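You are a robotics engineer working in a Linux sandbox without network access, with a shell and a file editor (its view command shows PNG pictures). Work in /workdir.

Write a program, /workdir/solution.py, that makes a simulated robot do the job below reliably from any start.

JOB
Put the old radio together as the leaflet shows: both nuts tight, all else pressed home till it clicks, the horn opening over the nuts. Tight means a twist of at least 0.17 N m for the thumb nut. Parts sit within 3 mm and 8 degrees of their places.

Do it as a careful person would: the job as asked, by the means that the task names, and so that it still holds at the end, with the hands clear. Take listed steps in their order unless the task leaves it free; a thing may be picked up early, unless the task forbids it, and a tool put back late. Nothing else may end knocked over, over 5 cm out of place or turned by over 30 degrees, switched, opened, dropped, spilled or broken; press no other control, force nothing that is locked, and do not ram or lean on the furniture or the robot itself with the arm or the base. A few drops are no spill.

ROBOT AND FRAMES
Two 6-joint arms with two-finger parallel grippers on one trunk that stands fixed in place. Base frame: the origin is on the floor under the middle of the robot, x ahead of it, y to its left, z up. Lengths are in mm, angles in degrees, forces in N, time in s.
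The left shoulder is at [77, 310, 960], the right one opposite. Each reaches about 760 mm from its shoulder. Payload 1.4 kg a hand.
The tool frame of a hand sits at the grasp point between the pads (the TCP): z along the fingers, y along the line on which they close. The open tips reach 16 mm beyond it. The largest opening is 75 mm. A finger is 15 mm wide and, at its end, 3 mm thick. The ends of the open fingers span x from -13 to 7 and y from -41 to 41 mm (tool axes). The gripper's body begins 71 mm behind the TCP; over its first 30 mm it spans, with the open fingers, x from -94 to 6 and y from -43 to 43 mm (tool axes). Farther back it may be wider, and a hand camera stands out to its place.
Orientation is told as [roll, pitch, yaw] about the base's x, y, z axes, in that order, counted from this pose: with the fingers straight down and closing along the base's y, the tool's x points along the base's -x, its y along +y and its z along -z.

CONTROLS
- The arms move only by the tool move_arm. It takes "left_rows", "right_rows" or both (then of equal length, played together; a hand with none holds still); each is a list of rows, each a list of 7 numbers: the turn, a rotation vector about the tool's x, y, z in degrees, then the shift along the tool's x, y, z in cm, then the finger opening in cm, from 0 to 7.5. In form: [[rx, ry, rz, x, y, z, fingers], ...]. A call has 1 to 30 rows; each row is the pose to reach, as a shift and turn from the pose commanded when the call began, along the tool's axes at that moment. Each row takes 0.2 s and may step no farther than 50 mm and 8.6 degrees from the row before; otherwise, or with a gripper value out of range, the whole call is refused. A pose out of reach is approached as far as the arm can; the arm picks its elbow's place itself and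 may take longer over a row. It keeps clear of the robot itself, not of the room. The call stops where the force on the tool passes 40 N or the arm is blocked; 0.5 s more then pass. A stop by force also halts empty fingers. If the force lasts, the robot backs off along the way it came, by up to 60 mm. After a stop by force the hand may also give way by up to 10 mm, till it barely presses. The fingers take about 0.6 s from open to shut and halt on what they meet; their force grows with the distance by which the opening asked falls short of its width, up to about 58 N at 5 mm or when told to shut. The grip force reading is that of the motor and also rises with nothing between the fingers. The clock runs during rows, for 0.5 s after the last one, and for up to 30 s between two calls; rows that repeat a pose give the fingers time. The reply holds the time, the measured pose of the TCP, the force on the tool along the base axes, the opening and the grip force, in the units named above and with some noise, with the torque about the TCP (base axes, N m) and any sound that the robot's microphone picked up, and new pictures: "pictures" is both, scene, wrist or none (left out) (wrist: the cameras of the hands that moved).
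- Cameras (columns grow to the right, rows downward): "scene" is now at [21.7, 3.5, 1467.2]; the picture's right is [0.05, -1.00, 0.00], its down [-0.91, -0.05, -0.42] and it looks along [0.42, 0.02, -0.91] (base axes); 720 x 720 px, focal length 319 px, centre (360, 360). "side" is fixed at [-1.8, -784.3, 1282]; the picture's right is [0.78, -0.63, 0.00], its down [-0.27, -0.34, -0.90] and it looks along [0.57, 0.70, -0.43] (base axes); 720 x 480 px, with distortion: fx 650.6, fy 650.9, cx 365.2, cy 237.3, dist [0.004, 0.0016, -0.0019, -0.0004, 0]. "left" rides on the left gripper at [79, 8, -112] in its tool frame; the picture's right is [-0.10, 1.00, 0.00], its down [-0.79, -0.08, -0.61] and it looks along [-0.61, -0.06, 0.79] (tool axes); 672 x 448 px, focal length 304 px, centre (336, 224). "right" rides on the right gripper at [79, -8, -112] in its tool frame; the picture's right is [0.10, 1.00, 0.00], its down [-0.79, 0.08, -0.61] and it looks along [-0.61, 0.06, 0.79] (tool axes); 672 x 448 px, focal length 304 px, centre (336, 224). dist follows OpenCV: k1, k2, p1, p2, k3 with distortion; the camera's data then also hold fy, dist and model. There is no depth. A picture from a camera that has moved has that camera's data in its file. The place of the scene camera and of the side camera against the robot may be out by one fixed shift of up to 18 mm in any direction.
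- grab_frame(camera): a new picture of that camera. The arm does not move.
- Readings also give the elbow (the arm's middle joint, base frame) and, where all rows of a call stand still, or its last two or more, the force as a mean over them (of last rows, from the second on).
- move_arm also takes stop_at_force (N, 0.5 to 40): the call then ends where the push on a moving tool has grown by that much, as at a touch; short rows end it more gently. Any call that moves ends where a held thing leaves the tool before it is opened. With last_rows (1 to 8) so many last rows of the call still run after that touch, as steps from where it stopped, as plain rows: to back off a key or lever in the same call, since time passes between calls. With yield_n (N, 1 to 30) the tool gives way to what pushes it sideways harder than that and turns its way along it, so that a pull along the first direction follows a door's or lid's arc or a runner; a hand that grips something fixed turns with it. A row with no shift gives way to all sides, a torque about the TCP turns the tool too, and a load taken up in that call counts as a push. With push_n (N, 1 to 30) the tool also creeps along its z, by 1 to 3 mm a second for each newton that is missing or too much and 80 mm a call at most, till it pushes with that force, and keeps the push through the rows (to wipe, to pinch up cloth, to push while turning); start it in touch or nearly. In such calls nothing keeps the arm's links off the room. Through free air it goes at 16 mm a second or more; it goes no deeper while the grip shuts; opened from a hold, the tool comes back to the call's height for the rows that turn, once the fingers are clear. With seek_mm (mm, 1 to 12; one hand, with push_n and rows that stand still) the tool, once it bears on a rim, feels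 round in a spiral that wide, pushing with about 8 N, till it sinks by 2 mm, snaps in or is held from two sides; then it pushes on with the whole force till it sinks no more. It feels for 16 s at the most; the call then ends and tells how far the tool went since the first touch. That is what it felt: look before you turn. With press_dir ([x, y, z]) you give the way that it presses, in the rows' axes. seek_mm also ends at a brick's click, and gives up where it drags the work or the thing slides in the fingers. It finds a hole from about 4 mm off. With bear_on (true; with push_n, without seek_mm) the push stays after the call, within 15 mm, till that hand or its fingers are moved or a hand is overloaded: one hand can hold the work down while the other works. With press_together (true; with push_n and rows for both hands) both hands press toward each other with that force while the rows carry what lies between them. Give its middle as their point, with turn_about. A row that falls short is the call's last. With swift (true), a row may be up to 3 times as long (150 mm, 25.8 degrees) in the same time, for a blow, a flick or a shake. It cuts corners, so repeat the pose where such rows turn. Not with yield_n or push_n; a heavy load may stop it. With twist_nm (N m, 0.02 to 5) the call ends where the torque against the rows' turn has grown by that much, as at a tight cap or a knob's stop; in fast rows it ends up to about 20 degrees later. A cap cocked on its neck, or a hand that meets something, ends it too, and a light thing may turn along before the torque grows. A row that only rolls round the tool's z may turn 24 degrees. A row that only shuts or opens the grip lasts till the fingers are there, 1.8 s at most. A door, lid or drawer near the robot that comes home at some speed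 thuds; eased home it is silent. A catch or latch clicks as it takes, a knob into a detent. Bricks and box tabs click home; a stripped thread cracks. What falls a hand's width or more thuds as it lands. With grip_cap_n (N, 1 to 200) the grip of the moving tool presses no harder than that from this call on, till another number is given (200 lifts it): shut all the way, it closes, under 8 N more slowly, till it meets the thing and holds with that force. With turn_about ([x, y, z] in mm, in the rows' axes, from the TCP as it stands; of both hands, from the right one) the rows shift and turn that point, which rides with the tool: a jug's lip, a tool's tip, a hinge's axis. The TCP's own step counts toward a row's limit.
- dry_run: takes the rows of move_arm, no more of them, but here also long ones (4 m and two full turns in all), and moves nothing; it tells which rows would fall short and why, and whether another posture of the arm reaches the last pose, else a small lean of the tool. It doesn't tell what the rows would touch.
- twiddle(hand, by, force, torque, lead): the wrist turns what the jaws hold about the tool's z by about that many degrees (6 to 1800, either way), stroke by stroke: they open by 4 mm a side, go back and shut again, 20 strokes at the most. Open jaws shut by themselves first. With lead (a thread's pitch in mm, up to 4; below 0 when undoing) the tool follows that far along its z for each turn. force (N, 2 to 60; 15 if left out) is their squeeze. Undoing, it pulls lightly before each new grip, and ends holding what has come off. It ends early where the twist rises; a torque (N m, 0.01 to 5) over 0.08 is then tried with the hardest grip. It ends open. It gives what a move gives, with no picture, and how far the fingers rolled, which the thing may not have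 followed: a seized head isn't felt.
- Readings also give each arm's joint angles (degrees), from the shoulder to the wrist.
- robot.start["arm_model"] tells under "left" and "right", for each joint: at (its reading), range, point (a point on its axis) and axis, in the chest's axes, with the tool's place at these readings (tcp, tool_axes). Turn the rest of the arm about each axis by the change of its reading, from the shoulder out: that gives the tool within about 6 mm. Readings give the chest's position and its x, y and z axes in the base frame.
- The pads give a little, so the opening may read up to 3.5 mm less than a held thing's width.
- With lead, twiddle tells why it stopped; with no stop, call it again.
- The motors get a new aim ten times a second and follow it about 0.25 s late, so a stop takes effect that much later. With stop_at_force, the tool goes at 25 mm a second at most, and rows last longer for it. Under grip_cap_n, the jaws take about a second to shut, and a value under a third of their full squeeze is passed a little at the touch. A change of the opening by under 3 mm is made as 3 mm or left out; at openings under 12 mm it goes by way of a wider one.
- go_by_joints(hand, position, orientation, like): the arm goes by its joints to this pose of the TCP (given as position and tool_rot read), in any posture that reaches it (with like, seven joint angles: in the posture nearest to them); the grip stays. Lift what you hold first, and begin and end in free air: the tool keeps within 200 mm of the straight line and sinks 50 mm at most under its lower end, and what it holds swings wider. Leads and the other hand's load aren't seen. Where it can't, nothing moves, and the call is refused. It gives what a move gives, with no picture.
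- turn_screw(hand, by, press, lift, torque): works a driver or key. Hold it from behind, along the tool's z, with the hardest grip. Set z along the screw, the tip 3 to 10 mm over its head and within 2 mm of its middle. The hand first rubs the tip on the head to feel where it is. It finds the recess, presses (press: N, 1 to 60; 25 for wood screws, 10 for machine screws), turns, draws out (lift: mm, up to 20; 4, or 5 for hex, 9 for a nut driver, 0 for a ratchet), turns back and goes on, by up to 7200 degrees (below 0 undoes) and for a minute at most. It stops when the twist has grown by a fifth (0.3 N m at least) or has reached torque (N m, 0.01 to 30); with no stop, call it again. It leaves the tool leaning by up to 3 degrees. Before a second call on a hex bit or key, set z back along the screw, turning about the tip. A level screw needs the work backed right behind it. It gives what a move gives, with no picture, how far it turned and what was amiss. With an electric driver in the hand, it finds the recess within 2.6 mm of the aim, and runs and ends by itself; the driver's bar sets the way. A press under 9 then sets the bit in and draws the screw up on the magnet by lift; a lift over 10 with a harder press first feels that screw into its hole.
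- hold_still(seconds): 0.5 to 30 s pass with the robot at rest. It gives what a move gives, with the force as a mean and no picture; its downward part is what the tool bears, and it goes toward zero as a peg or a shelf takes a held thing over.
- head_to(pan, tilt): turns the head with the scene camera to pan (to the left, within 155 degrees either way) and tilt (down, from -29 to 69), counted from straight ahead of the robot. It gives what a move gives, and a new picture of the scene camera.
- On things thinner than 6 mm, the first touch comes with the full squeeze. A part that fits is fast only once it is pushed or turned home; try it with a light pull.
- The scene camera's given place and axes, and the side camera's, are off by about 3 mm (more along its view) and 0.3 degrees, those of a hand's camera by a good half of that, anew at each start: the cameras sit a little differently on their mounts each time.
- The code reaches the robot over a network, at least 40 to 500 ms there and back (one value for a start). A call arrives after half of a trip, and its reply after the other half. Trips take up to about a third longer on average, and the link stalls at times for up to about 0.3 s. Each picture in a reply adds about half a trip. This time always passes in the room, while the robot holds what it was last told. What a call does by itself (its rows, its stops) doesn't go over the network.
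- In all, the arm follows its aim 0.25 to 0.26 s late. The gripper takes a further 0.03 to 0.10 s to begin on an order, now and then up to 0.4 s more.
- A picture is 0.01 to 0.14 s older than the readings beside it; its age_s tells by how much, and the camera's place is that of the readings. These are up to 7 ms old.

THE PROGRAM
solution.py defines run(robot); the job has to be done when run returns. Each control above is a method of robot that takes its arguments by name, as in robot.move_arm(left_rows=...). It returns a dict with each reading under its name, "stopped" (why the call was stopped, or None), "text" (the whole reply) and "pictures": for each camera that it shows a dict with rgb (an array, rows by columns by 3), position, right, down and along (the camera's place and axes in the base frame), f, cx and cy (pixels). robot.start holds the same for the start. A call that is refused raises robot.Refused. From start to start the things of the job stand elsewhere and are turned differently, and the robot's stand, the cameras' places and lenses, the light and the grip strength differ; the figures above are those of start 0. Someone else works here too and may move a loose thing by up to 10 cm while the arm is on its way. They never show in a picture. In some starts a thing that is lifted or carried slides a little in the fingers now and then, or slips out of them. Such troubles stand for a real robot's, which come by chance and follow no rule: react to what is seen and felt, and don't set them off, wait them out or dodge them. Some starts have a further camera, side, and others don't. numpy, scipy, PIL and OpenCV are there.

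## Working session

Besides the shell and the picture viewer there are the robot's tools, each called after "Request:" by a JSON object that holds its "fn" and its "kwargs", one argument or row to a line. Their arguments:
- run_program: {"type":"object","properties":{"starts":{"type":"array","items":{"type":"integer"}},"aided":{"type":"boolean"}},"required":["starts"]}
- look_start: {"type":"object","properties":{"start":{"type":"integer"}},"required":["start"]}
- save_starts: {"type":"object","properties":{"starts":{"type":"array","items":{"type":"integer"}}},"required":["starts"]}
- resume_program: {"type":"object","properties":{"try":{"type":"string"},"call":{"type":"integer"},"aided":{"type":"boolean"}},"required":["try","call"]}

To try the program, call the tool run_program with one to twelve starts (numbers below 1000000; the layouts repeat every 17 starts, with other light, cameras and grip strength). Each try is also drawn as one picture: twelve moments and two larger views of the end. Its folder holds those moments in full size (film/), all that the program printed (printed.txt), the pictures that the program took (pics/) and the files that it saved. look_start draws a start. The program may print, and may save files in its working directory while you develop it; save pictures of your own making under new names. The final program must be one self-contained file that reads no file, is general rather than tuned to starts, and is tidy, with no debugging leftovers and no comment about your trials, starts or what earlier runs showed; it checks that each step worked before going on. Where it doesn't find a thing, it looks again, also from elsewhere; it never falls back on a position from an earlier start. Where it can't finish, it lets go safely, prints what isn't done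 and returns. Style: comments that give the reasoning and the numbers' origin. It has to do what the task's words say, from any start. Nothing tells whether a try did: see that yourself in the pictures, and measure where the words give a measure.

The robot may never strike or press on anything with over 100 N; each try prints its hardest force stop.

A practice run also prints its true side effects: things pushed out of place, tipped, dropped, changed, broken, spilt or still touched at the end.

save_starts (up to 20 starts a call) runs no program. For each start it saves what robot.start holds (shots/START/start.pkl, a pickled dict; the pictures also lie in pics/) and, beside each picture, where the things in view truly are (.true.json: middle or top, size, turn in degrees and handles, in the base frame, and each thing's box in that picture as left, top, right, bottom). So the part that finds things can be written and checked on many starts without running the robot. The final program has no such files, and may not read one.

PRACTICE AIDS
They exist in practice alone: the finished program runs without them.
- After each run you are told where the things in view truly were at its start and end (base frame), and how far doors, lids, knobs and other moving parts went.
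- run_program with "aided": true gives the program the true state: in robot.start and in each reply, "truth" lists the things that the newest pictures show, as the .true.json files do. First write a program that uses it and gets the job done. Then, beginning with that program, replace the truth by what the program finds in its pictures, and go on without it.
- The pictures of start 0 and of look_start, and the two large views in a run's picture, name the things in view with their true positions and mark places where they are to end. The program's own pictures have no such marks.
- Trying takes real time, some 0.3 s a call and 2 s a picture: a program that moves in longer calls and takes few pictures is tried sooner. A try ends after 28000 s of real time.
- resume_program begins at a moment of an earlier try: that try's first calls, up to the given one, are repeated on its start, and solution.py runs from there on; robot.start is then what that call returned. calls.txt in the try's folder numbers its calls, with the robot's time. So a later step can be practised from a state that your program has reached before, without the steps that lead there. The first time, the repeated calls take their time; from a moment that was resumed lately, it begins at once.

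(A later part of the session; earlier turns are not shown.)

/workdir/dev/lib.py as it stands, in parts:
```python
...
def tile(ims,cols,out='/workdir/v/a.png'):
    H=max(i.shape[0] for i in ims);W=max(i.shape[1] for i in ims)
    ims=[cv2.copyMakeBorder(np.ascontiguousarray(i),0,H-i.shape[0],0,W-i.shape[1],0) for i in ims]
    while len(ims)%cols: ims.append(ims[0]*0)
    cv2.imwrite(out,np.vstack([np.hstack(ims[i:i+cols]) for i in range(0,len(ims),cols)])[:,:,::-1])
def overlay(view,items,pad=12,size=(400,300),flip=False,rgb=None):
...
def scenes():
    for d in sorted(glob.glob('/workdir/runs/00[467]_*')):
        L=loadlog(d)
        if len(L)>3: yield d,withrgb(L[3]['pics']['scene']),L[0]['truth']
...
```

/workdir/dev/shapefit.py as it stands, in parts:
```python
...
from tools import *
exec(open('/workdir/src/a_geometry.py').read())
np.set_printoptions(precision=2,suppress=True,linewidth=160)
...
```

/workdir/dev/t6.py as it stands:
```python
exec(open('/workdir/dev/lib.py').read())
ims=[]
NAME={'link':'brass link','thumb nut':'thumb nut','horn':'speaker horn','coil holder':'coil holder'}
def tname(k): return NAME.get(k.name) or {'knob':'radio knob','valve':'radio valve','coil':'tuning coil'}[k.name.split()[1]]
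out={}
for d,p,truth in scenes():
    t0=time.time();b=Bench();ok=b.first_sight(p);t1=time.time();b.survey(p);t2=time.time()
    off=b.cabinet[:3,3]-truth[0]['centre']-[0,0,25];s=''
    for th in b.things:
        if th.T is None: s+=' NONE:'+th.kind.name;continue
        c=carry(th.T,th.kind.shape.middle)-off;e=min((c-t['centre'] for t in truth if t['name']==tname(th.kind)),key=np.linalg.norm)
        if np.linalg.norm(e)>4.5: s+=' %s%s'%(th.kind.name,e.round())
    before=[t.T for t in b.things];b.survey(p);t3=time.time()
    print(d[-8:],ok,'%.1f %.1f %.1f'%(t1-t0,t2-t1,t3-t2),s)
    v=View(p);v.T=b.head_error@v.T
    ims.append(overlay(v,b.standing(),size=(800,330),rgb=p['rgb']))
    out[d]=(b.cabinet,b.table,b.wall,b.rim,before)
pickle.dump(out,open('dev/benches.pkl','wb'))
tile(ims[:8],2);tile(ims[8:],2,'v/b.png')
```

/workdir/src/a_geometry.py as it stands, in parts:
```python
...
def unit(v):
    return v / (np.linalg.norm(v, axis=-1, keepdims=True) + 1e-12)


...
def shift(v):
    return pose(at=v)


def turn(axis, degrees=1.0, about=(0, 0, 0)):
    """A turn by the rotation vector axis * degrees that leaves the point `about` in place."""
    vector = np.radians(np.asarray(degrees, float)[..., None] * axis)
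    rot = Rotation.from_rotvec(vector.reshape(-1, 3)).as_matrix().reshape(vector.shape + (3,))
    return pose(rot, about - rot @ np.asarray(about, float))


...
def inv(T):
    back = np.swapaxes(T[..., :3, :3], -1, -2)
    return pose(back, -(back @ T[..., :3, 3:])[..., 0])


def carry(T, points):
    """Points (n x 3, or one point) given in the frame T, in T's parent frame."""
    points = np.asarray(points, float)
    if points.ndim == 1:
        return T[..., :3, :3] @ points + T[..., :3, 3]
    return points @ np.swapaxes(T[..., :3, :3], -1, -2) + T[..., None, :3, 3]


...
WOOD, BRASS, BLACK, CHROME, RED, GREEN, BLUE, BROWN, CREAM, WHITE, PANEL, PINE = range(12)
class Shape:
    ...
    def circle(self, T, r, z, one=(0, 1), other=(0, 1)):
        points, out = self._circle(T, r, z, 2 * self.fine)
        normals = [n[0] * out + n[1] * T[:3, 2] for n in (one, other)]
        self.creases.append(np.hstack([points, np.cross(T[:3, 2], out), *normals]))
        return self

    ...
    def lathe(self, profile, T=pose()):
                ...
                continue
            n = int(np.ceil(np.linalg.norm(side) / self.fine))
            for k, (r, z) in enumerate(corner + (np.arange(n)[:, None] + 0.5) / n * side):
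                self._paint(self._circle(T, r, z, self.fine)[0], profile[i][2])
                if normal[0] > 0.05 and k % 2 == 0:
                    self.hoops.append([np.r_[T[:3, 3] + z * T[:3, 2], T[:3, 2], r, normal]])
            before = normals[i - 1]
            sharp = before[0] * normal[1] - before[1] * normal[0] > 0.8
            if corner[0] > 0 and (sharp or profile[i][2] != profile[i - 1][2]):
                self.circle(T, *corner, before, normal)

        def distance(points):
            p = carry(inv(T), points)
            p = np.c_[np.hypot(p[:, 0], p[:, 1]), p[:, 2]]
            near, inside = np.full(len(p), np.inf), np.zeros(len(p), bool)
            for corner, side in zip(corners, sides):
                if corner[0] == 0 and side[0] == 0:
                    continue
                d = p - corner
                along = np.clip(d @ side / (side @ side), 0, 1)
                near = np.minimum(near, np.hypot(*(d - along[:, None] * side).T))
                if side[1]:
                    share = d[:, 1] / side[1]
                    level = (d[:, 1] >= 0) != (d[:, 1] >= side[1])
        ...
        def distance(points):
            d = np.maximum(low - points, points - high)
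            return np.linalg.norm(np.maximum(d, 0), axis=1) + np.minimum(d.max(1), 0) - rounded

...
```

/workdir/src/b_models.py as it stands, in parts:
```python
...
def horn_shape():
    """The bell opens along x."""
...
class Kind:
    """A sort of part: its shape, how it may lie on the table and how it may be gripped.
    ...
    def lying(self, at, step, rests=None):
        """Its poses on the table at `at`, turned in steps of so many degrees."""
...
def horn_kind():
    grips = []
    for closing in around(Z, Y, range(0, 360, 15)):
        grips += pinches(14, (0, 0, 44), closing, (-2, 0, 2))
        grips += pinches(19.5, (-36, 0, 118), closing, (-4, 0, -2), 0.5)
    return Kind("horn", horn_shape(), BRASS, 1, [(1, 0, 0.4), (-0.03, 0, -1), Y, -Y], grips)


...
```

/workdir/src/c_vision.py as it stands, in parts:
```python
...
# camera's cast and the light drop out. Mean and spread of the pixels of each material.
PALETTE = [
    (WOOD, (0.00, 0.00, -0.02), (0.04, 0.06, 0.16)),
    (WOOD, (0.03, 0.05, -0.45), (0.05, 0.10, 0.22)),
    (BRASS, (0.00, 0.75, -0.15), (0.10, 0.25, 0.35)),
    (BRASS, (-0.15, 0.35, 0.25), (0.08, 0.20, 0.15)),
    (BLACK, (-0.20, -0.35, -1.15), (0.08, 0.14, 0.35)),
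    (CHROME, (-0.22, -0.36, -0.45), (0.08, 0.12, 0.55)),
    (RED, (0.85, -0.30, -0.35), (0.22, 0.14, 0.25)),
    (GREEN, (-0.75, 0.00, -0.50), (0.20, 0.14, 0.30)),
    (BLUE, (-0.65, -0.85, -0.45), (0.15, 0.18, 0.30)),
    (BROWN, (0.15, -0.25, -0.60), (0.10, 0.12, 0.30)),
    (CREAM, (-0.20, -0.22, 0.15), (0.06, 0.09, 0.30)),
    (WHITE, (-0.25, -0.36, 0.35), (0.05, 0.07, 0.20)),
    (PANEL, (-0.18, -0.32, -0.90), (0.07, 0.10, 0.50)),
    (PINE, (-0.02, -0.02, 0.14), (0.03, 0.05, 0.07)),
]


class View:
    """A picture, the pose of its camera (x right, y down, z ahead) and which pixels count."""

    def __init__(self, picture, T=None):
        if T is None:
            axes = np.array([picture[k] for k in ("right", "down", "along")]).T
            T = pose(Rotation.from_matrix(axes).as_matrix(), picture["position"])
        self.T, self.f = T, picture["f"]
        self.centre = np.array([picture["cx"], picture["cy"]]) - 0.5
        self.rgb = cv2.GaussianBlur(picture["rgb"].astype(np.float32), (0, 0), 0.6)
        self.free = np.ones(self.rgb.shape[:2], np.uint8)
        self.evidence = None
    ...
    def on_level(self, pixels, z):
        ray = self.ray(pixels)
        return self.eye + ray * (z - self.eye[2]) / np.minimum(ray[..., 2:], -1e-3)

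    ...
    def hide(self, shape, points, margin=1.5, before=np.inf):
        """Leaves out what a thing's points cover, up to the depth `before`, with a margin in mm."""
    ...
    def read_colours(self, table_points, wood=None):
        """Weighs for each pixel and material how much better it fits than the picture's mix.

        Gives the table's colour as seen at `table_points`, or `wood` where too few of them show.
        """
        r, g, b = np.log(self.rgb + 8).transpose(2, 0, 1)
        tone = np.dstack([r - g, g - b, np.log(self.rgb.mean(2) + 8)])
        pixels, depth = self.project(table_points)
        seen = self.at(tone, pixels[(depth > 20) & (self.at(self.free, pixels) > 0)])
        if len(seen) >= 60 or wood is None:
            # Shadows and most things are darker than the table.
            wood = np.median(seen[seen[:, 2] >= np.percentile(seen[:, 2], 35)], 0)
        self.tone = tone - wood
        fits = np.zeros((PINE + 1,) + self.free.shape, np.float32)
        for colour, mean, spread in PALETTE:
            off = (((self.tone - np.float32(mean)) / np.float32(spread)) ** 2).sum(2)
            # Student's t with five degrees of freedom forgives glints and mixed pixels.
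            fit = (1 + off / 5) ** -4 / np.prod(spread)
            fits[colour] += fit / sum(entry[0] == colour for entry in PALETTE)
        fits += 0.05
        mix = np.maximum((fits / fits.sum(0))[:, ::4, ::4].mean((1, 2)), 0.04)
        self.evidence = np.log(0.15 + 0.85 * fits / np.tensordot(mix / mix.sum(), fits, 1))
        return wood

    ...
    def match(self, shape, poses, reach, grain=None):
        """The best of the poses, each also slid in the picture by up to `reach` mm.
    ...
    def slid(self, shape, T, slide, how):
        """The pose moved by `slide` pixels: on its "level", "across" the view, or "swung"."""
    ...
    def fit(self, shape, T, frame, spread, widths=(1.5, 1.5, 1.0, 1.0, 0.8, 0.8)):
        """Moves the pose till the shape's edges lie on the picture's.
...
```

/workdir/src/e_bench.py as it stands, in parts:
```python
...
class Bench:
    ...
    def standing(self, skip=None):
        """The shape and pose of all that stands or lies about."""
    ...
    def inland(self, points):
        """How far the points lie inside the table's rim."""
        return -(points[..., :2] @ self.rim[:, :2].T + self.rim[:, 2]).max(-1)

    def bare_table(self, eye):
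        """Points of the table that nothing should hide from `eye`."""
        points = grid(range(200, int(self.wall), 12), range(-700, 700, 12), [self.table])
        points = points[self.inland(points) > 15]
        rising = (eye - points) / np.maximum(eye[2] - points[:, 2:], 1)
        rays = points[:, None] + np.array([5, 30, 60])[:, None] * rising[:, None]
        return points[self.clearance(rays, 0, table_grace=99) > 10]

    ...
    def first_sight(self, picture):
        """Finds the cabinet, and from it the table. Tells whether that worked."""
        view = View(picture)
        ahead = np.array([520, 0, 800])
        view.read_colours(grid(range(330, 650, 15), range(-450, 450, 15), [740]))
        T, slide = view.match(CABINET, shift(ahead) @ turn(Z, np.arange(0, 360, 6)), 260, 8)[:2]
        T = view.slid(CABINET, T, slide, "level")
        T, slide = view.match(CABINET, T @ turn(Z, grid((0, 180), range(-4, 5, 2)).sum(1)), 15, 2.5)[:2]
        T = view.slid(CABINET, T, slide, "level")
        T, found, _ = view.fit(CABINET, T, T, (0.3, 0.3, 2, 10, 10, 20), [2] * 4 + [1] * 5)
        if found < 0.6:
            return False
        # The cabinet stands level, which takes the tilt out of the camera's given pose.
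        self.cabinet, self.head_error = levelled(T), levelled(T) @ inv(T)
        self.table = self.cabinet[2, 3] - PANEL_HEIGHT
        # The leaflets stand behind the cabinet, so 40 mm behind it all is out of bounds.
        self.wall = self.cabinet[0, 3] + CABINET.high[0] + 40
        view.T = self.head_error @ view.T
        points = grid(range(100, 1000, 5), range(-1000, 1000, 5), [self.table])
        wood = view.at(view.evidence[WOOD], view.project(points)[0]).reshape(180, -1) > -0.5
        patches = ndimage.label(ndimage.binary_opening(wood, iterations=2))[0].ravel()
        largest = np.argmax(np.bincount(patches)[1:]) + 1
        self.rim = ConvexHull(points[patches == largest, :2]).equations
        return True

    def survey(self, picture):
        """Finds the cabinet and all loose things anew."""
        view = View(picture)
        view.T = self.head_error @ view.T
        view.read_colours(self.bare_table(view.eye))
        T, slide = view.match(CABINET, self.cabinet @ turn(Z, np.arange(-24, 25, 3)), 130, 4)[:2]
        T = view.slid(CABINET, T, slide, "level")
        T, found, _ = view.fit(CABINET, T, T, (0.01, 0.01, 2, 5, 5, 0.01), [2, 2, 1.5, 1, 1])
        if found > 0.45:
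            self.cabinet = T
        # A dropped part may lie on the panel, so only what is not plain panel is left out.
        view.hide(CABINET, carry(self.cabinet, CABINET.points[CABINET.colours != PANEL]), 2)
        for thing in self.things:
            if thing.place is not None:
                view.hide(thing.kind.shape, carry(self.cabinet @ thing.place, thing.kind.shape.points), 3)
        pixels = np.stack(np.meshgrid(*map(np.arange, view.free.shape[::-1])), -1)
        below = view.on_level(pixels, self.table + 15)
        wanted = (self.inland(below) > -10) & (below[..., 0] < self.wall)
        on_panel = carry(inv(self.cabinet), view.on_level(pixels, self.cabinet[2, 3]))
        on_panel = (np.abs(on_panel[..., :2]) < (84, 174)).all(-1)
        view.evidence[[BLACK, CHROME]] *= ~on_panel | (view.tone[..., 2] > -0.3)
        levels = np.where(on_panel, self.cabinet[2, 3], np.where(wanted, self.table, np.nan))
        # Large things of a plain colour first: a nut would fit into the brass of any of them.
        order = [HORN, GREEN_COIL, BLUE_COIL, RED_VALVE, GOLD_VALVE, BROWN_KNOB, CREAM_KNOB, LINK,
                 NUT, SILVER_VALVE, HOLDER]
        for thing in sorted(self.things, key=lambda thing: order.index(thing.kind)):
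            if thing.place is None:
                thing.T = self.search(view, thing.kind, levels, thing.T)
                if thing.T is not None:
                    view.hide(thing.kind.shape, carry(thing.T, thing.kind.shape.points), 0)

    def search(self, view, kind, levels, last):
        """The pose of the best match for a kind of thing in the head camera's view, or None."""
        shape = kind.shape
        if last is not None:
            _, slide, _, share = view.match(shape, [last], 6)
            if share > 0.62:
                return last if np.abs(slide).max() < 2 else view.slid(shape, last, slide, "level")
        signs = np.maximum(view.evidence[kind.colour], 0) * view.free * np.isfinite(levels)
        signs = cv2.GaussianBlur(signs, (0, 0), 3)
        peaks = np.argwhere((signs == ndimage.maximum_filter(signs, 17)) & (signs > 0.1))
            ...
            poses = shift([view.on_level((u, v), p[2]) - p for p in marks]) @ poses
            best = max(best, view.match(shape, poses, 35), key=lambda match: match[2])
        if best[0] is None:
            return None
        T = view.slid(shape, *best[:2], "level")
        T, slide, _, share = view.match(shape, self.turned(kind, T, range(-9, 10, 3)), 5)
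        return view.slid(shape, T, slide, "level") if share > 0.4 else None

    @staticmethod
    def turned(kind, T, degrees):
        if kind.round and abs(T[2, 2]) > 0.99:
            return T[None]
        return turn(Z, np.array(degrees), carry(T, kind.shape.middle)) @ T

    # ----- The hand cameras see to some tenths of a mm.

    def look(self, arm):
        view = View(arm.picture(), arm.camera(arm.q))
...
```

```bash
cd /workdir; python - <<'EOF'
import re
s=open('src/c_vision.py').read()
a=s.index('PALETTE = [');b=s.index(']\n\n\nclass View')
s=s[:a]+'''PALETTE = [
    (WOOD, 0.8, (0.00, 0.00, -0.02), (0.02, 0.03, 0.10)),
    (WOOD, 0.2, (0.02, 0.01, -0.40), (0.03, 0.04, 0.22)),
    (BRASS, 0.5, (0.01, 0.30, -0.28), (0.05, 0.14, 0.22)),
    (BRASS, 0.2, (0.16, 0.62, -0.78), (0.07, 0.17, 0.18)),
    (BRASS, 0.3, (-0.07, 0.18, 0.08), (0.05, 0.14, 0.20)),
    (BLACK, 0.5, (0.00, 0.00, -1.15), (0.08, 0.15, 0.38)),
    (BLACK, 0.5, (-0.14, -0.25, -0.90), (0.05, 0.08, 0.32)),
    (CHROME, 0.6, (-0.17, -0.27, -0.36), (0.04, 0.06, 0.38)),
    (CHROME, 0.4, (-0.04, -0.07, -0.55), (0.05, 0.08, 0.24)),
    (RED, 1.0, (0.55, -0.19, -0.40), (0.16, 0.08, 0.25)),
    (GREEN, 1.0, (-0.54, -0.01, -0.55), (0.13, 0.07, 0.30)),
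    (BLUE, 1.0, (-0.41, -0.65, -0.45), (0.10, 0.11, 0.30)),
    (BROWN, 0.5, (0.10, -0.08, -0.58), (0.05, 0.07, 0.18)),
    (BROWN, 0.5, (0.13, 0.16, -1.00), (0.07, 0.12, 0.30)),
    (CREAM, 0.65, (-0.13, -0.14, 0.13), (0.04, 0.05, 0.20)),
    (CREAM, 0.35, (-0.05, -0.03, -0.40), (0.03, 0.04, 0.20)),
    (WHITE, 1.0, (-0.20, -0.31, 0.30), (0.03, 0.05, 0.14)),
    (PANEL, 1.0, (-0.15, -0.29, -0.82), (0.04, 0.06, 0.34)),
    (PINE, 1.0, (-0.02, -0.01, 0.09), (0.02, 0.03, 0.06)),
'''+s[b:]
s=s.replace('''        for colour, mean, spread in PALETTE:''','''        for colour, share, mean, spread in PALETTE:''')
s=s.replace('''            fit = (1 + off / 5) ** -4 / np.prod(spread)
            fits[colour] += fit / sum(entry[0] == colour for entry in PALETTE)
        fits += 0.05
        mix = np.maximum((fits / fits.sum(0))[:, ::4, ::4].mean((1, 2)), 0.04)
''','''            fits[colour] += (1 + off / 5) ** -4 * float(share / np.prod(spread))
        fits += 0.05
        some = fits[:, ::4, ::4][:, self.free[::4, ::4] > 0]
        mix = np.maximum((some / some.sum(0)).mean(1), 0.04)
''')
open('src/c_vision.py','w').write(s)
s=open('src/a_geometry.py').read()
s=s.replace('''            if corner[0] > 0 and (sharp or profile[i][2] != profile[i - 1][2]):
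                self.circle(T, *corner, before, normal)
''','''            if corner[0] > 0 and (sharp or profile[i][2] != profile[i - 1][2]):
                self.circle(T, *corner, before, normal)
            elif corner[0] > 0 and before[0] * normal[1] - before[1] * normal[0] > 0:
                # A gentle bend is an outline only where the view grazes it.
                for share in np.arange(0.1, 1, 0.1):
                    self.hoops.append([np.r_[T[:3, 3] + corner[1] * T[:3, 2], T[:3, 2], corner[0],
                                             unit(before + share * (normal - before))]])
''')
open('src/a_geometry.py','w').write(s)

s=open('src/e_bench.py').read()
a=s.index('    def survey(');b=s.index('    @staticmethod\n    def turned')
s=s[:a]+'''    def survey(self, picture):
        """Finds the cabinet and all loose things anew."""
        view = View(picture)
        view.T = self.head_error @ view.T
        view.read_colours(self.bare_table(view.eye))
        T, slide = view.match(CABINET, self.cabinet @ turn(Z, np.arange(-24, 25, 3)), 130, 4)[:2]
        T = view.slid(CABINET, T, slide, "level")
        T, found, _ = view.fit(CABINET, T, T, (0.01, 0.01, 2, 5, 5, 0.01), [2, 2, 1.5, 1, 1])
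        if found > 0.45:
            self.cabinet = T
        # A dropped part may lie on the panel, so only what is not plain panel is left out.
        view.hide(CABINET, carry(self.cabinet, CABINET.points[CABINET.colours != PANEL]), 2)
        for thing in self.things:
            if thing.place is not None:
                view.hide(thing.kind.shape, carry(self.cabinet @ thing.place, thing.kind.shape.points), 3)
        pixels = np.stack(np.meshgrid(*map(np.arange, view.free.shape[::-1])), -1)
        below = view.on_level(pixels, self.table)
        on_table = (self.inland(below) > 0) & (below[..., 0] < self.wall + 25)
        on_panel = carry(inv(self.cabinet), view.on_level(pixels, self.cabinet[2, 3]))
        on_panel = (np.abs(on_panel[..., :2]) < (84, 174)).all(-1)
        free, view.free = view.free, view.free * (on_table & ~on_panel)
        view.read_colours(self.bare_table(view.eye))
        view.free = free
        # Floor, leaflet and panel are grey like some of the parts: there only hues count.
        for colour in (BLACK, CHROME, CREAM, BROWN, PINE):
            grey = on_panel & (view.tone[..., 2] < -0.3) | ~on_table & ~on_panel
            view.evidence[colour][grey] = np.minimum(view.evidence[colour][grey], 0)
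        levels = np.where(on_panel, self.cabinet[2, 3], np.where(on_table, self.table, np.nan))
        # Large things of a plain colour first: a nut would fit into the brass of any of them.
        order = [HORN, GREEN_COIL, BLUE_COIL, RED_VALVE, GOLD_VALVE, LINK, SILVER_VALVE, BROWN_KNOB,
                 CREAM_KNOB, NUT, HOLDER]
        for thing in sorted(self.things, key=lambda thing: order.index(thing.kind)):
            if thing.place is None:
                thing.T = self.search(view, thing.kind, levels, thing.T)
                if thing.T is not None:
                    view.hide(thing.kind.shape, carry(thing.T, thing.kind.shape.points), 0)

    def search(self, view, kind, levels, last):
        """The pose of the best match for a kind of thing in the head camera's view, or None."""
        shape = kind.shape
        if last is not None:
            _, slide, _, share = view.match(shape, [last], 6)
            if share > 0.62:
                return last if np.abs(slide).max() < 2 else view.slid(shape, last, slide, "level")
        signs = np.maximum(view.evidence[kind.colour], 0) * view.free * np.isfinite(levels)
        signs = cv2.GaussianBlur(signs, (0, 0), 3)
        peaks = np.argwhere((signs == ndimage.maximum_filter(signs, 17)) & (signs > 0.1))
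        peaks = peaks[np.argsort(-signs[tuple(peaks.T)])]
        mark = shape.points[shape.colours == kind.colour].mean(0)
        matches = []
        for v, u in [peak for peak in peaks if np.isfinite(levels[tuple(peak)])][:6]:
            for rest in kind.rests:
                poses = kind.lying(levels[v, u] * Z, 15, [rest])
                poses = shift([view.on_level((u, v), p[2]) - p for p in carry(poses, mark)]) @ poses
                T, slide, score, _ = view.match(shape, poses, 35)
                # Other rests than the first come only from a fall.
                matches.append((score * (1 if rest is kind.rests[0] else 0.85),
                                view.slid(shape, T, slide, "level"), rest))
        best = (0, None)
        for _, T, rest in sorted(matches, key=lambda match: -match[0])[:5]:
            T, slide, score, share = view.match(shape, self.turned(kind, T, range(-9, 10, 3)), 5)
            T = view.slid(shape, T, slide, "level")
            T, found, _ = view.fit(shape, T, shift(carry(T, shape.middle)), (0.01, 0.01, 2, 2, 2, 0.01),
                                   (1, 1, 0.8))
            score *= (0.3 + found) * (1 if rest is kind.rests[0] else 0.85)
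            DEBUG.append((kind.name, carry(T, shape.middle), T[2, 2], score, share, found))
            if share > 0.4 and score > best[0]:
                best = (score, T)
        return best[1]

'''+s[b:]
open('src/e_bench.py','w').write(s)
EOF
sed -i 's/^ims=\[\]$/ims=[];DEBUG=[]/' dev/t6.py; time python dev/t6.py
```

```text
_start10 True 1.5 5.9 2.2  horn[-91.  15.  -0.]
_start15 True 1.1 5.4 3.0  silver valve[  71. -108.   -0.]
_start17 True 1.0 4.4 2.0  cream knob[315. 551.   3.] coil holder[ -83. -590.    0.]
_start18 True 1.0 4.5 2.5  link[-6.  4. -0.] silver valve[-5.  1. -0.] silver valve[ 28. -11.   1.] blue coil[-4. -3.  4.] horn[ 4. -3. -0.]
_start19 True 1.1 5.0 2.3  blue coil[24. -4. -0.] horn[ 3.  4. -0.]
_start20 True 1.2 5.3 2.5  horn[ 3. -4. -0.]
_start21 True 1.1 5.6 2.8  horn[-81.   5.  -0.]
_start22 True 1.0 4.2 2.0  horn[ 4. -4. -0.]
_start23 True 1.3 4.0 1.1  horn[ 4. -5. -0.]
_start24 True 1.0 5.1 2.3  cream knob[ 4. -3.  0.]
_start25 True 1.0 5.1 2.8 
_start26 True 1.0 4.8 2.5  horn[ 5. -2. -0.] coil holder[ 1.  5. -0.]
_start28 True 0.9 4.1 2.4  NONE:red valve silver valve[ 7. 87.  1.] silver valve[ 308. -389.    1.] green coil[ 21. -14.  -7.] coil holder[ -82. -609.   -0.]
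_start29 True 1.0 4.7 2.3  horn[-7.  1. -0.]
_start31 True 1.1 4.1 1.9 
_start33 True 1.0 4.3 2.1  horn[ 6. -3. -0.]
real	2m13.778s
user	2m6.519s
sys	0m17.669s
```

View /workdir/v/a.png

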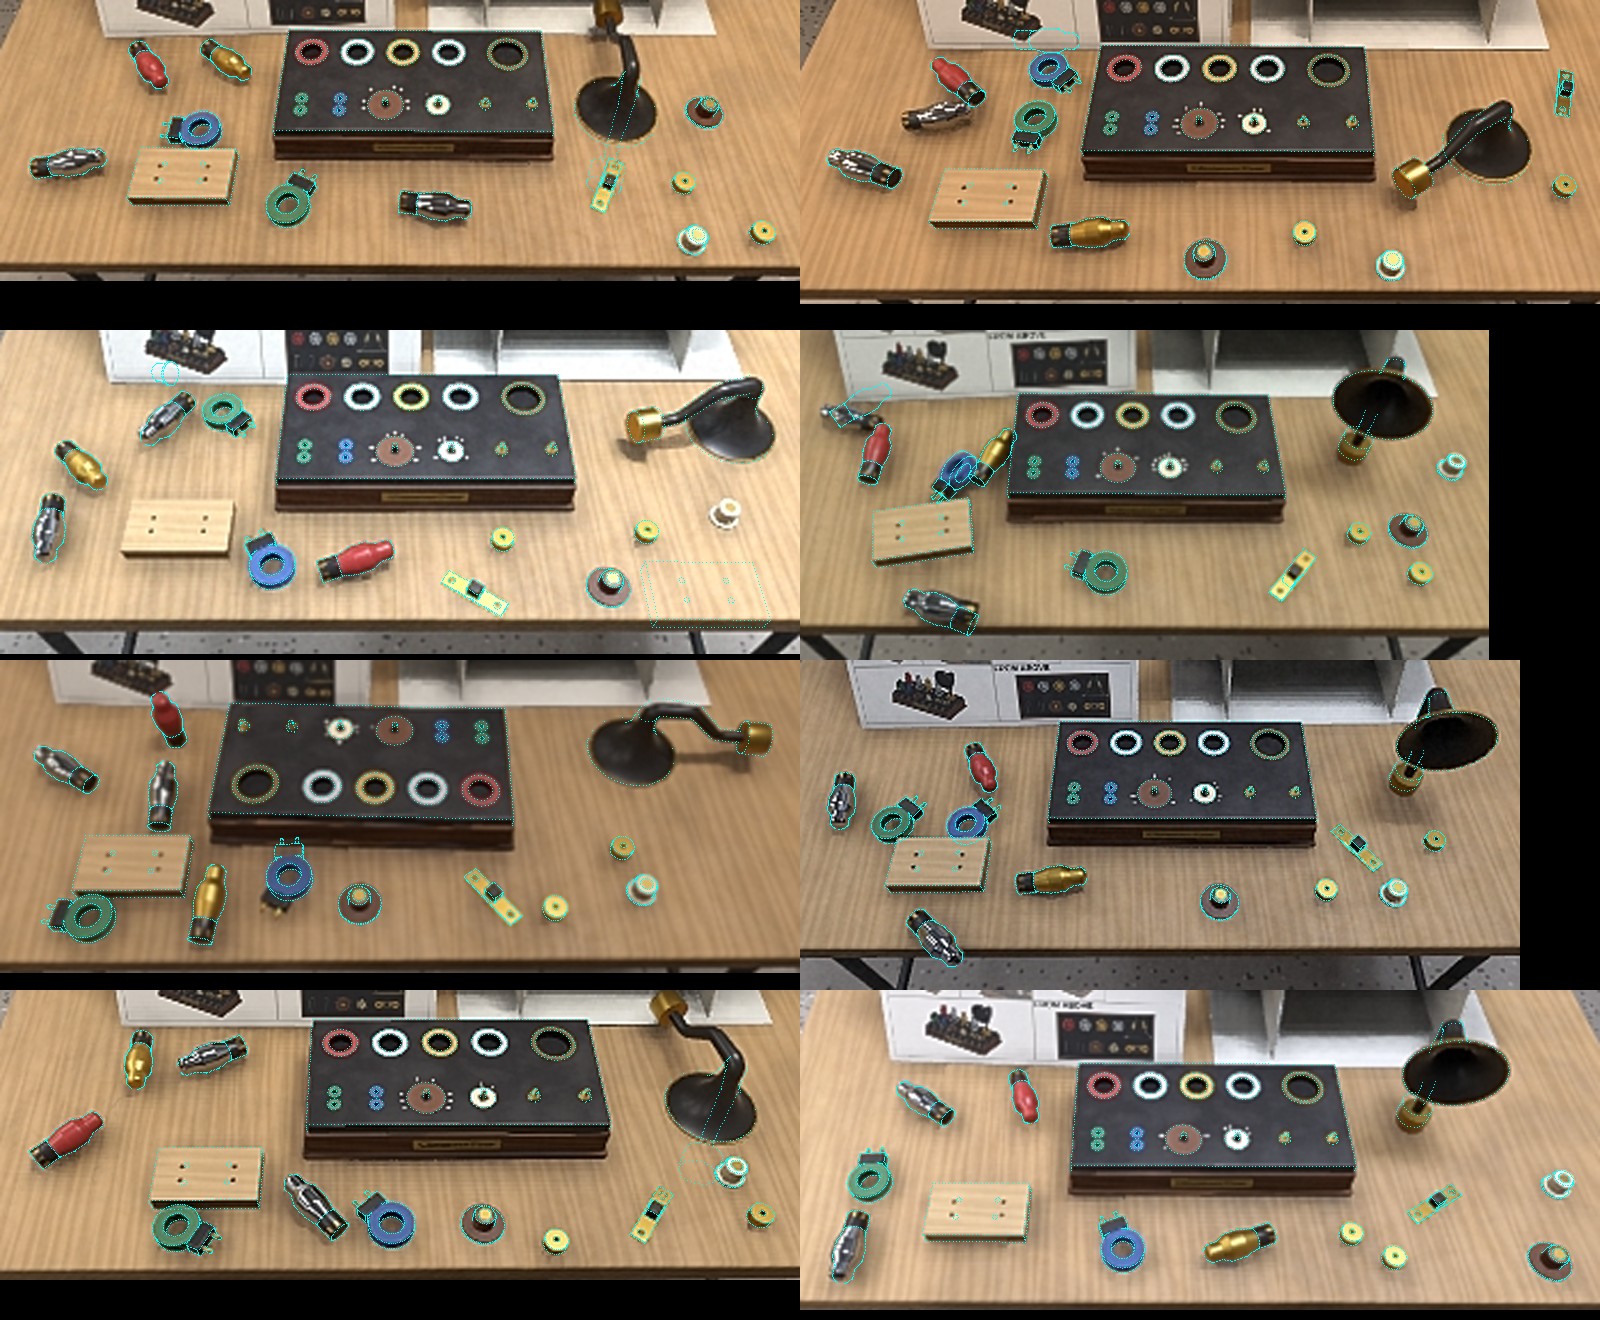

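View /workdir/v/b.png

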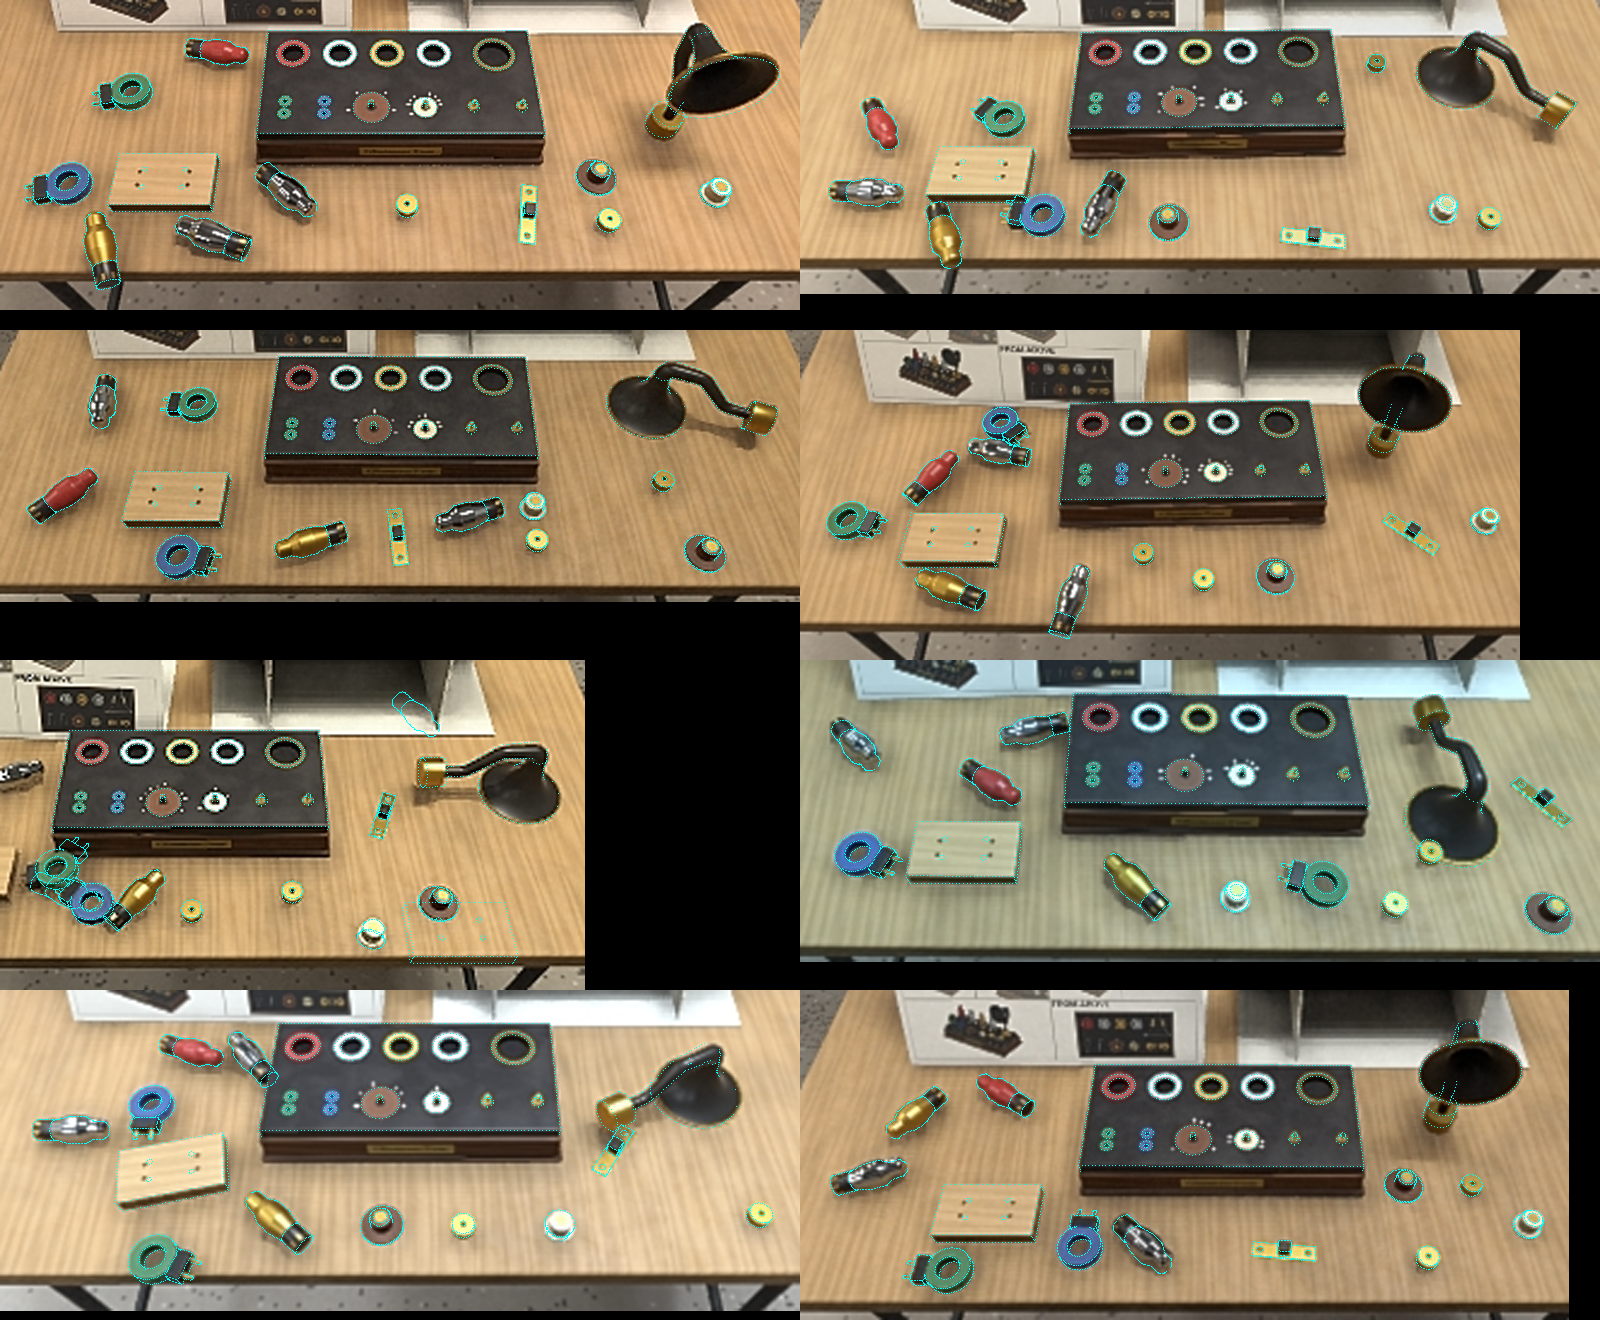

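```bash
cd /workdir; python - <<'EOF'
s=open('src/e_bench.py').read()
s=s.replace("(below[..., 0] < self.wall + 25)","(below[..., 0] < self.wall - 5)")
s=s.replace('''                poses = kind.lying(levels[v, u] * Z, 15, [rest])
                poses = shift([view.on_level((u, v), p[2]) - p for p in carry(poses, mark)]) @ poses
                T, slide, score, _ = view.match(shape, poses, 35)
                # Other rests than the first come only from a fall.
                matches.append((score * (1 if rest is kind.rests[0] else 0.85),
                                view.slid(shape, T, slide, "level"), rest))
''','''                poses = kind.lying(levels[v, u] * Z, 15, [rest])
                poses = shift([view.on_level((u, v), p[2]) - p for p in carry(poses, mark)]) @ poses
                for some in np.array_split(poses, len(poses) // 7 + 1):
                    T, slide, score, _ = view.match(shape, some, 25 + shape.radius / 4)
                    # Other rests than the first come only from a fall.
                    matches.append((score * (1 if rest is kind.rests[0] else 0.85),
                                    view.slid(shape, T, slide, "level"), rest))
''')
s=s.replace('''        best = (0, None)
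        for _, T, rest in sorted(matches, key=lambda match: -match[0])[:5]:
''','''        best, tried = (0, None), []
        for _, T, rest in sorted(matches, key=lambda match: -match[0]):
            ends = carry(T, [shape.middle, shape.middle + 20 * Z])
            if len(tried) == 7 or any(np.abs(ends - other).max() < 6 for other in tried):
                continue
            tried.append(ends)
''')
s=s.replace("score *= (0.3 + found) *","score *= (0.15 + found) ** 2 *")
open('src/e_bench.py','w').write(s)
s=open('src/b_models.py').read()
s=s.replace('Kind("horn", horn_shape(), BRASS,','Kind("horn", horn_shape(), BLACK,')
open('src/b_models.py','w').write(s)
EOF
cat > dev/par.py <<'EOF'
import multiprocessing as _mp
def pmap(f,L):
    with _mp.get_context('fork').Pool(2) as p: return p.map(f,L,1)
EOF
cat > dev/t6.py <<'EOF'
import os;os.environ['OMP_NUM_THREADS']='1';os.environ['OPENBLAS_NUM_THREADS']='1'
exec(open('/workdir/dev/lib.py').read());from par import pmap
cv2.setNumThreads(0)
DEBUG=[]
NAME={'link':'brass link','thumb nut':'thumb nut','horn':'speaker horn','coil holder':'coil holder'}
def tname(k): return NAME.get(k.name) or {'knob':'radio knob','valve':'radio valve','coil':'tuning coil'}[k.name.split()[1]]
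def one(a):
    d,p,truth=a
    t0=time.time();b=Bench();ok=b.first_sight(p);t1=time.time();b.survey(p);t2=time.time()
    off=b.cabinet[:3,3]-truth[0]['centre']-[0,0,25];s=''
    for th in b.things:
        if th.T is None: s+=' NONE:'+th.kind.name;continue
        c=carry(th.T,th.kind.shape.middle)-off;e=min((c-t['centre'] for t in truth if t['name']==tname(th.kind)),key=np.linalg.norm)
        if np.linalg.norm(e)>6: s+=' %s%s'%(th.kind.name,e.round())
    before=[t.T for t in b.things]
    print(d[-8:],ok,'%.1f %.1f'%(t1-t0,t2-t1),s,flush=True)
    if len(sys.argv)>1:
        for x in DEBUG: print('  %s %s %.1f sc %.0f sh %.2f f %.2f'%x)
    v=View(p);v.T=b.head_error@v.T
    return d,(b.cabinet,b.table,b.wall,b.rim,before),overlay(v,b.standing(),size=(800,330) if len(sys.argv)==1 else (1600,700),rgb=p['rgb'],pad=12 if len(sys.argv)==1 else 60)
R=pmap(one,[a for a in scenes() if len(sys.argv)==1 or a[0][-2:] in sys.argv[1:]])
ims=[r[2] for r in R]
if len(sys.argv)==1:
    pickle.dump({r[0]:r[1] for r in R},open('dev/benches.pkl','wb'));tile(ims[:8],2);tile(ims[8:],2,'v/b.png')
else: tile(ims,1)
EOF
time python dev/t6.py; python dev/t6.py 28 | grep -E "valve|coil"
```

```text
_start10 True 1.6 6.5  link[-7.  3. -0.] horn[-6.  1. -0.]
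_start15 True 1.7 7.1  brown knob[-8. -1.  0.] silver valve[11. -1. -0.]
_start17 True 1.0 5.6  coil holder[ -83. -590.    0.]
_start18 True 1.0 5.4  blue coil[-4. -3.  4.]
_start19 True 1.0 5.3  brown knob[-9. -2.  0.] blue coil[24. -4. -0.]
_start20 True 1.0 5.5  brown knob[-10.   2.   0.]
_start22 True 1.0 5.0  horn[ 4. -5. -0.]
_start21 True 1.2 6.1 
_start23 True 1.3 4.8 
_start24 True 1.1 5.8  brown knob[-12.  -2.   0.]
_start25 True 1.0 6.1 
_start26 True 1.1 5.5  horn[ 6. -3. -0.]
_start28 True 0.8 4.1  NONE:red valve silver valve[ 7. 88.  1.] NONE:silver valve green coil[ 21. -14.  -7.] coil holder[ -82. -609.   -0.]
_start29 True 1.0 4.8  silver valve[-23. -11.  26.] horn[-6.  2. -0.]
_start31 True 1.0 4.9  brown knob[-9. -2.  0.]
_start33 True 0.9 4.6  horn[ 7. -3. -0.]
_start28 True 1.4 5.2  NONE:red valve silver valve[ 7. 88.  1.] NONE:silver valve green coil[ 21. -14.  -7.] coil holder[ -82. -609.   -0.]
  green coil [453.72 238.71 775.11] 0.3 sc 149 sh 0.88 f 0.40
  green coil [484.9  228.47 760.6 ] -0.0 sc 329 sh 0.95 f 0.68
  green coil [486.95 235.4  760.6 ] -0.0 sc 320 sh 0.94 f 0.67
  green coil [470.18 247.26 760.6 ] -0.0 sc 252 sh 0.78 f 0.58
  green coil [455.79 233.26 760.6 ] -0.0 sc 115 sh 0.71 f 0.37
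  green coil [453.16 238.85 775.11] 0.3 sc 128 sh 0.85 f 0.38
  green coil [462.56 216.2  775.11] 0.3 sc 111 sh 0.81 f 0.37
  blue coil [430.66 194.58 760.6 ] -0.0 sc 546 sh 0.83 f 0.81
  blue coil [420.34 170.67 760.6 ] -0.0 sc 303 sh 0.74 f 0.59
  blue coil [427.92 195.75 760.6 ] -0.0 sc 478 sh 0.74 f 0.80
  blue coil [417.41 166.76 775.11] 0.3 sc 193 sh 0.72 f 0.53
  blue coil [411.87 166.95 775.11] 0.3 sc 134 sh 0.73 f 0.42
  blue coil [419.59 190.24 775.11] 0.3 sc 134 sh 0.73 f 0.47
  red valve [ 419.33 -240.17  796.3 ] 1.0 sc -56 sh 0.21 f 0.33
  red valve [ 369.12 -236.08  769.52] 0.1 sc -28 sh 0.10 f 0.13
  red valve [ 369.08 -235.56  769.52] 0.1 sc -31 sh 0.10 f 0.14
  red valve [ 398.21 -232.09  769.52] 0.1 sc -88 sh 0.09 f 0.33
  red valve [ 393.96 -237.64  769.52] 0.1 sc -96 sh 0.11 f 0.33
  gold valve [427.15 128.31 769.52] 0.1 sc 561 sh 0.88 f 0.79
  gold valve [443.05 118.78 769.52] 0.1 sc 189 sh 0.74 f 0.53
  gold valve [445.09 120.07 769.52] 0.1 sc 138 sh 0.73 f 0.47
  gold valve [411.38 121.7  796.3 ] 1.0 sc 75 sh 0.63 f 0.43
  gold valve [427.95 125.65 769.52] 0.1 sc 91 sh 0.59 f 0.42
  gold valve [458.77  98.61 769.52] 0.1 sc 50 sh 0.55 f 0.40
  gold valve [436.51 114.86 769.52] 0.1 sc 65 sh 0.58 f 0.35
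  silver valve [435.22 216.2  769.52] 0.1 sc 43 sh 0.55 f 0.47
  silver valve [444.24 222.54 769.52] 0.1 sc 33 sh 0.50 f 0.42
  silver valve [422.93 177.27 769.52] 0.1 sc 9 sh 0.39 f 0.18
  silver valve [416.5  159.58 769.52] 0.1 sc 1 sh 0.28 f 0.00
  silver valve [411.56 178.65 796.3 ] 1.0 sc 8 sh 0.46 f 0.20
  silver valve [438.67 223.38 769.52] 0.1 sc 27 sh 0.43 f 0.66
  silver valve [464.74 218.42 769.52] 0.1 sc 12 sh 0.31 f 0.40
  silver valve [437.27 197.94 769.52] 0.1 sc 4 sh 0.29 f 0.13
  silver valve [444.3  201.93 769.52] 0.1 sc 3 sh 0.29 f 0.10
  silver valve [422.04 178.82 769.52] 0.1 sc 1 sh 0.21 f 0.00
  silver valve [487.25 207.16 769.52] 0.1 sc 14 sh 0.20 f 0.52
  silver valve [425.02 187.38 796.31] 1.0 sc 10 sh 0.26 f 0.47
  silver valve [457.83 200.91 769.52] 0.1 sc 30 sh 0.20 f 1.00
  silver valve [411.65 178.73 796.3 ] 1.0 sc 3 sh 0.22 f 0.20
  coil holder [ 384.28 -260.22  762.83] 1.0 sc 46 sh 0.60 f 0.33
  coil holder [ 384.32 -283.74  762.83] 1.0 sc 32 sh 0.62 f 0.24
  coil holder [ 388.21 -278.66  762.83] 1.0 sc 15 sh 0.59 f 0.24
  coil holder [ 388.19 -278.64  762.83] 1.0 sc 15 sh 0.59 f 0.23
  coil holder [ 617.21 -387.92  762.83] 1.0 sc -1 sh 0.08 f 0.25
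  coil holder [ 629.78 -309.98  762.83] 1.0 sc -19 sh 0.28 f 0.24
  coil holder [ 629.77 -309.95  762.83] 1.0 sc -20 sh 0.27 f 0.24
real	0m55.290s
user	1m35.587s
sys	0m9.403s
```

View /workdir/v/a.png

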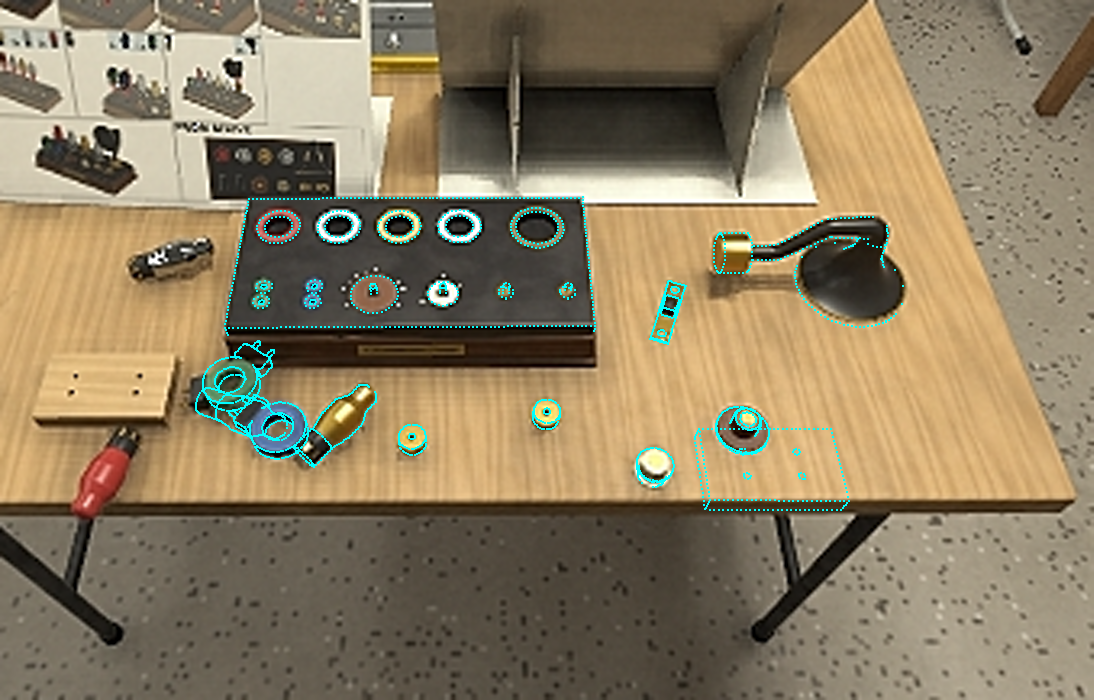

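```bash
cd /workdir; python - <<'EOF'
s=open('src/e_bench.py').read()
s=s.replace('''        patches = ndimage.label(ndimage.binary_opening(wood, iterations=2))[0].ravel()
        largest = np.argmax(np.bincount(patches)[1:]) + 1
        self.rim = ConvexHull(points[patches == largest, :2]).equations
''','''        patches = ndimage.label(ndimage.binary_opening(wood, iterations=2))[0].ravel()
        # A row of parts may cut the wood in two, so all patches near the cabinet belong to it.
        near = patches[CABINET.distance(carry(inv(self.cabinet), points)) < 120]
        self.rim = ConvexHull(points[np.isin(patches, near[near > 0]), :2]).equations
''')
s=s.replace("score *= (0.15 + found) ** 2 *","score *= (0.2 + found) *")
open('src/e_bench.py','w').write(s)
EOF
time python dev/t6.py; python dev/t6.py 24 17 | grep -E "brown|holder"
```

```text
_start10 True 1.4 5.9  link[-7.  3. -0.] horn[-6.  1. -0.]
_start15 True 1.6 6.8 
_start17 True 0.9 4.7  coil holder[ -83. -590.    0.]
_start18 True 1.0 4.8  link[-6.  4. -0.] blue coil[-4. -3.  4.]
_start19 True 1.0 5.5  blue coil[24. -4. -0.]
_start20 True 1.1 5.7 
_start22 True 1.0 5.2  horn[ 4. -5. -0.]
_start21 True 1.3 6.5 
_start23 True 1.3 5.0 
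_start24 True 1.1 5.8 
_start25 True 1.2 6.7 
_start26 True 1.3 6.3  horn[ 6. -3. -0.]
_start28 True 1.1 5.1  green coil[ 21. -14.  -7.]
_start29 True 1.1 5.0  horn[-6.  2. -0.]
_start31 True 1.1 5.2 
_start33 True 1.0 5.2  horn[ 7. -3. -0.]
_start17 True 1.7 6.3  coil holder[ -83. -590.    0.]
  brown knob [ 405.35 -240.4   765.61] 1.0 sc 272 sh 0.77 f 0.76
  brown knob [ 394.13 -228.34  769.51] -0.5 sc 131 sh 0.88 f 0.49
  brown knob [ 395.21 -233.84  765.61] -1.0 sc 182 sh 0.66 f 0.85
  brown knob [ 400.8  -241.75  769.51] -0.5 sc 149 sh 0.67 f 0.67
  brown knob [ 405.1  -231.19  769.51] -0.5 sc 107 sh 0.68 f 0.40
  brown knob [ 390.12 -235.64  769.51] -0.5 sc 120 sh 0.83 f 0.51
  brown knob [ 346.66 -104.49  769.51] -0.5 sc 43 sh 0.53 f 0.27
  coil holder [ 392.64 -341.28  764.11] 1.0 sc 297 sh 0.72 f 0.19
  coil holder [ 398.1  -343.02  764.11] 1.0 sc 158 sh 0.67 f 0.13
  coil holder [ 392.99 -215.41  764.11] 1.0 sc 2 sh 0.46 f 0.22
  coil holder [392.79 -62.29 764.11] 1.0 sc -4 sh 0.44 f 0.31
  coil holder [392.79 -61.71 764.11] 1.0 sc -18 sh 0.43 f 0.30
  coil holder [ 398.07 -215.56  764.11] 1.0 sc -88 sh 0.40 f 0.14
  coil holder [393.9  -92.86 764.11] 1.0 sc -71 sh 0.40 f 0.16
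  brown knob [406.21  68.06 763.91] 1.0 sc 486 sh 0.82 f 0.73
  brown knob [405.02  64.67 767.81] -0.5 sc 390 sh 0.77 f 0.80
  brown knob [404.43  70.58 767.81] -0.5 sc 412 sh 0.75 f 0.86
  brown knob [396.32  66.06 763.91] -1.0 sc 426 sh 0.72 f 0.95
  brown knob [397.88  72.73 767.81] -0.5 sc 199 sh 0.75 f 0.36
  brown knob [389.99  67.08 767.81] -0.5 sc 209 sh 0.86 f 0.55
  brown knob [424.09 334.04 767.81] -0.5 sc 83 sh 0.68 f 0.59
  coil holder [469.64 306.46 762.41] 1.0 sc 1274 sh 0.92 f 0.66
  coil holder [469.57 300.01 762.41] 1.0 sc 779 sh 0.84 f 0.49
  coil holder [469.68 306.44 762.41] 1.0 sc 1003 sh 0.86 f 0.61
  coil holder [385.8  -35.01 762.41] 1.0 sc -21 sh 0.51 f 0.21
  coil holder [ 386.27 -171.36  762.41] 1.0 sc -66 sh 0.44 f 0.20
  coil holder [ 599.52 -406.63  762.41] 1.0 sc -231 sh 0.11 f 0.25
real	0m56.067s
user	1m38.578s
sys	0m8.959s
```

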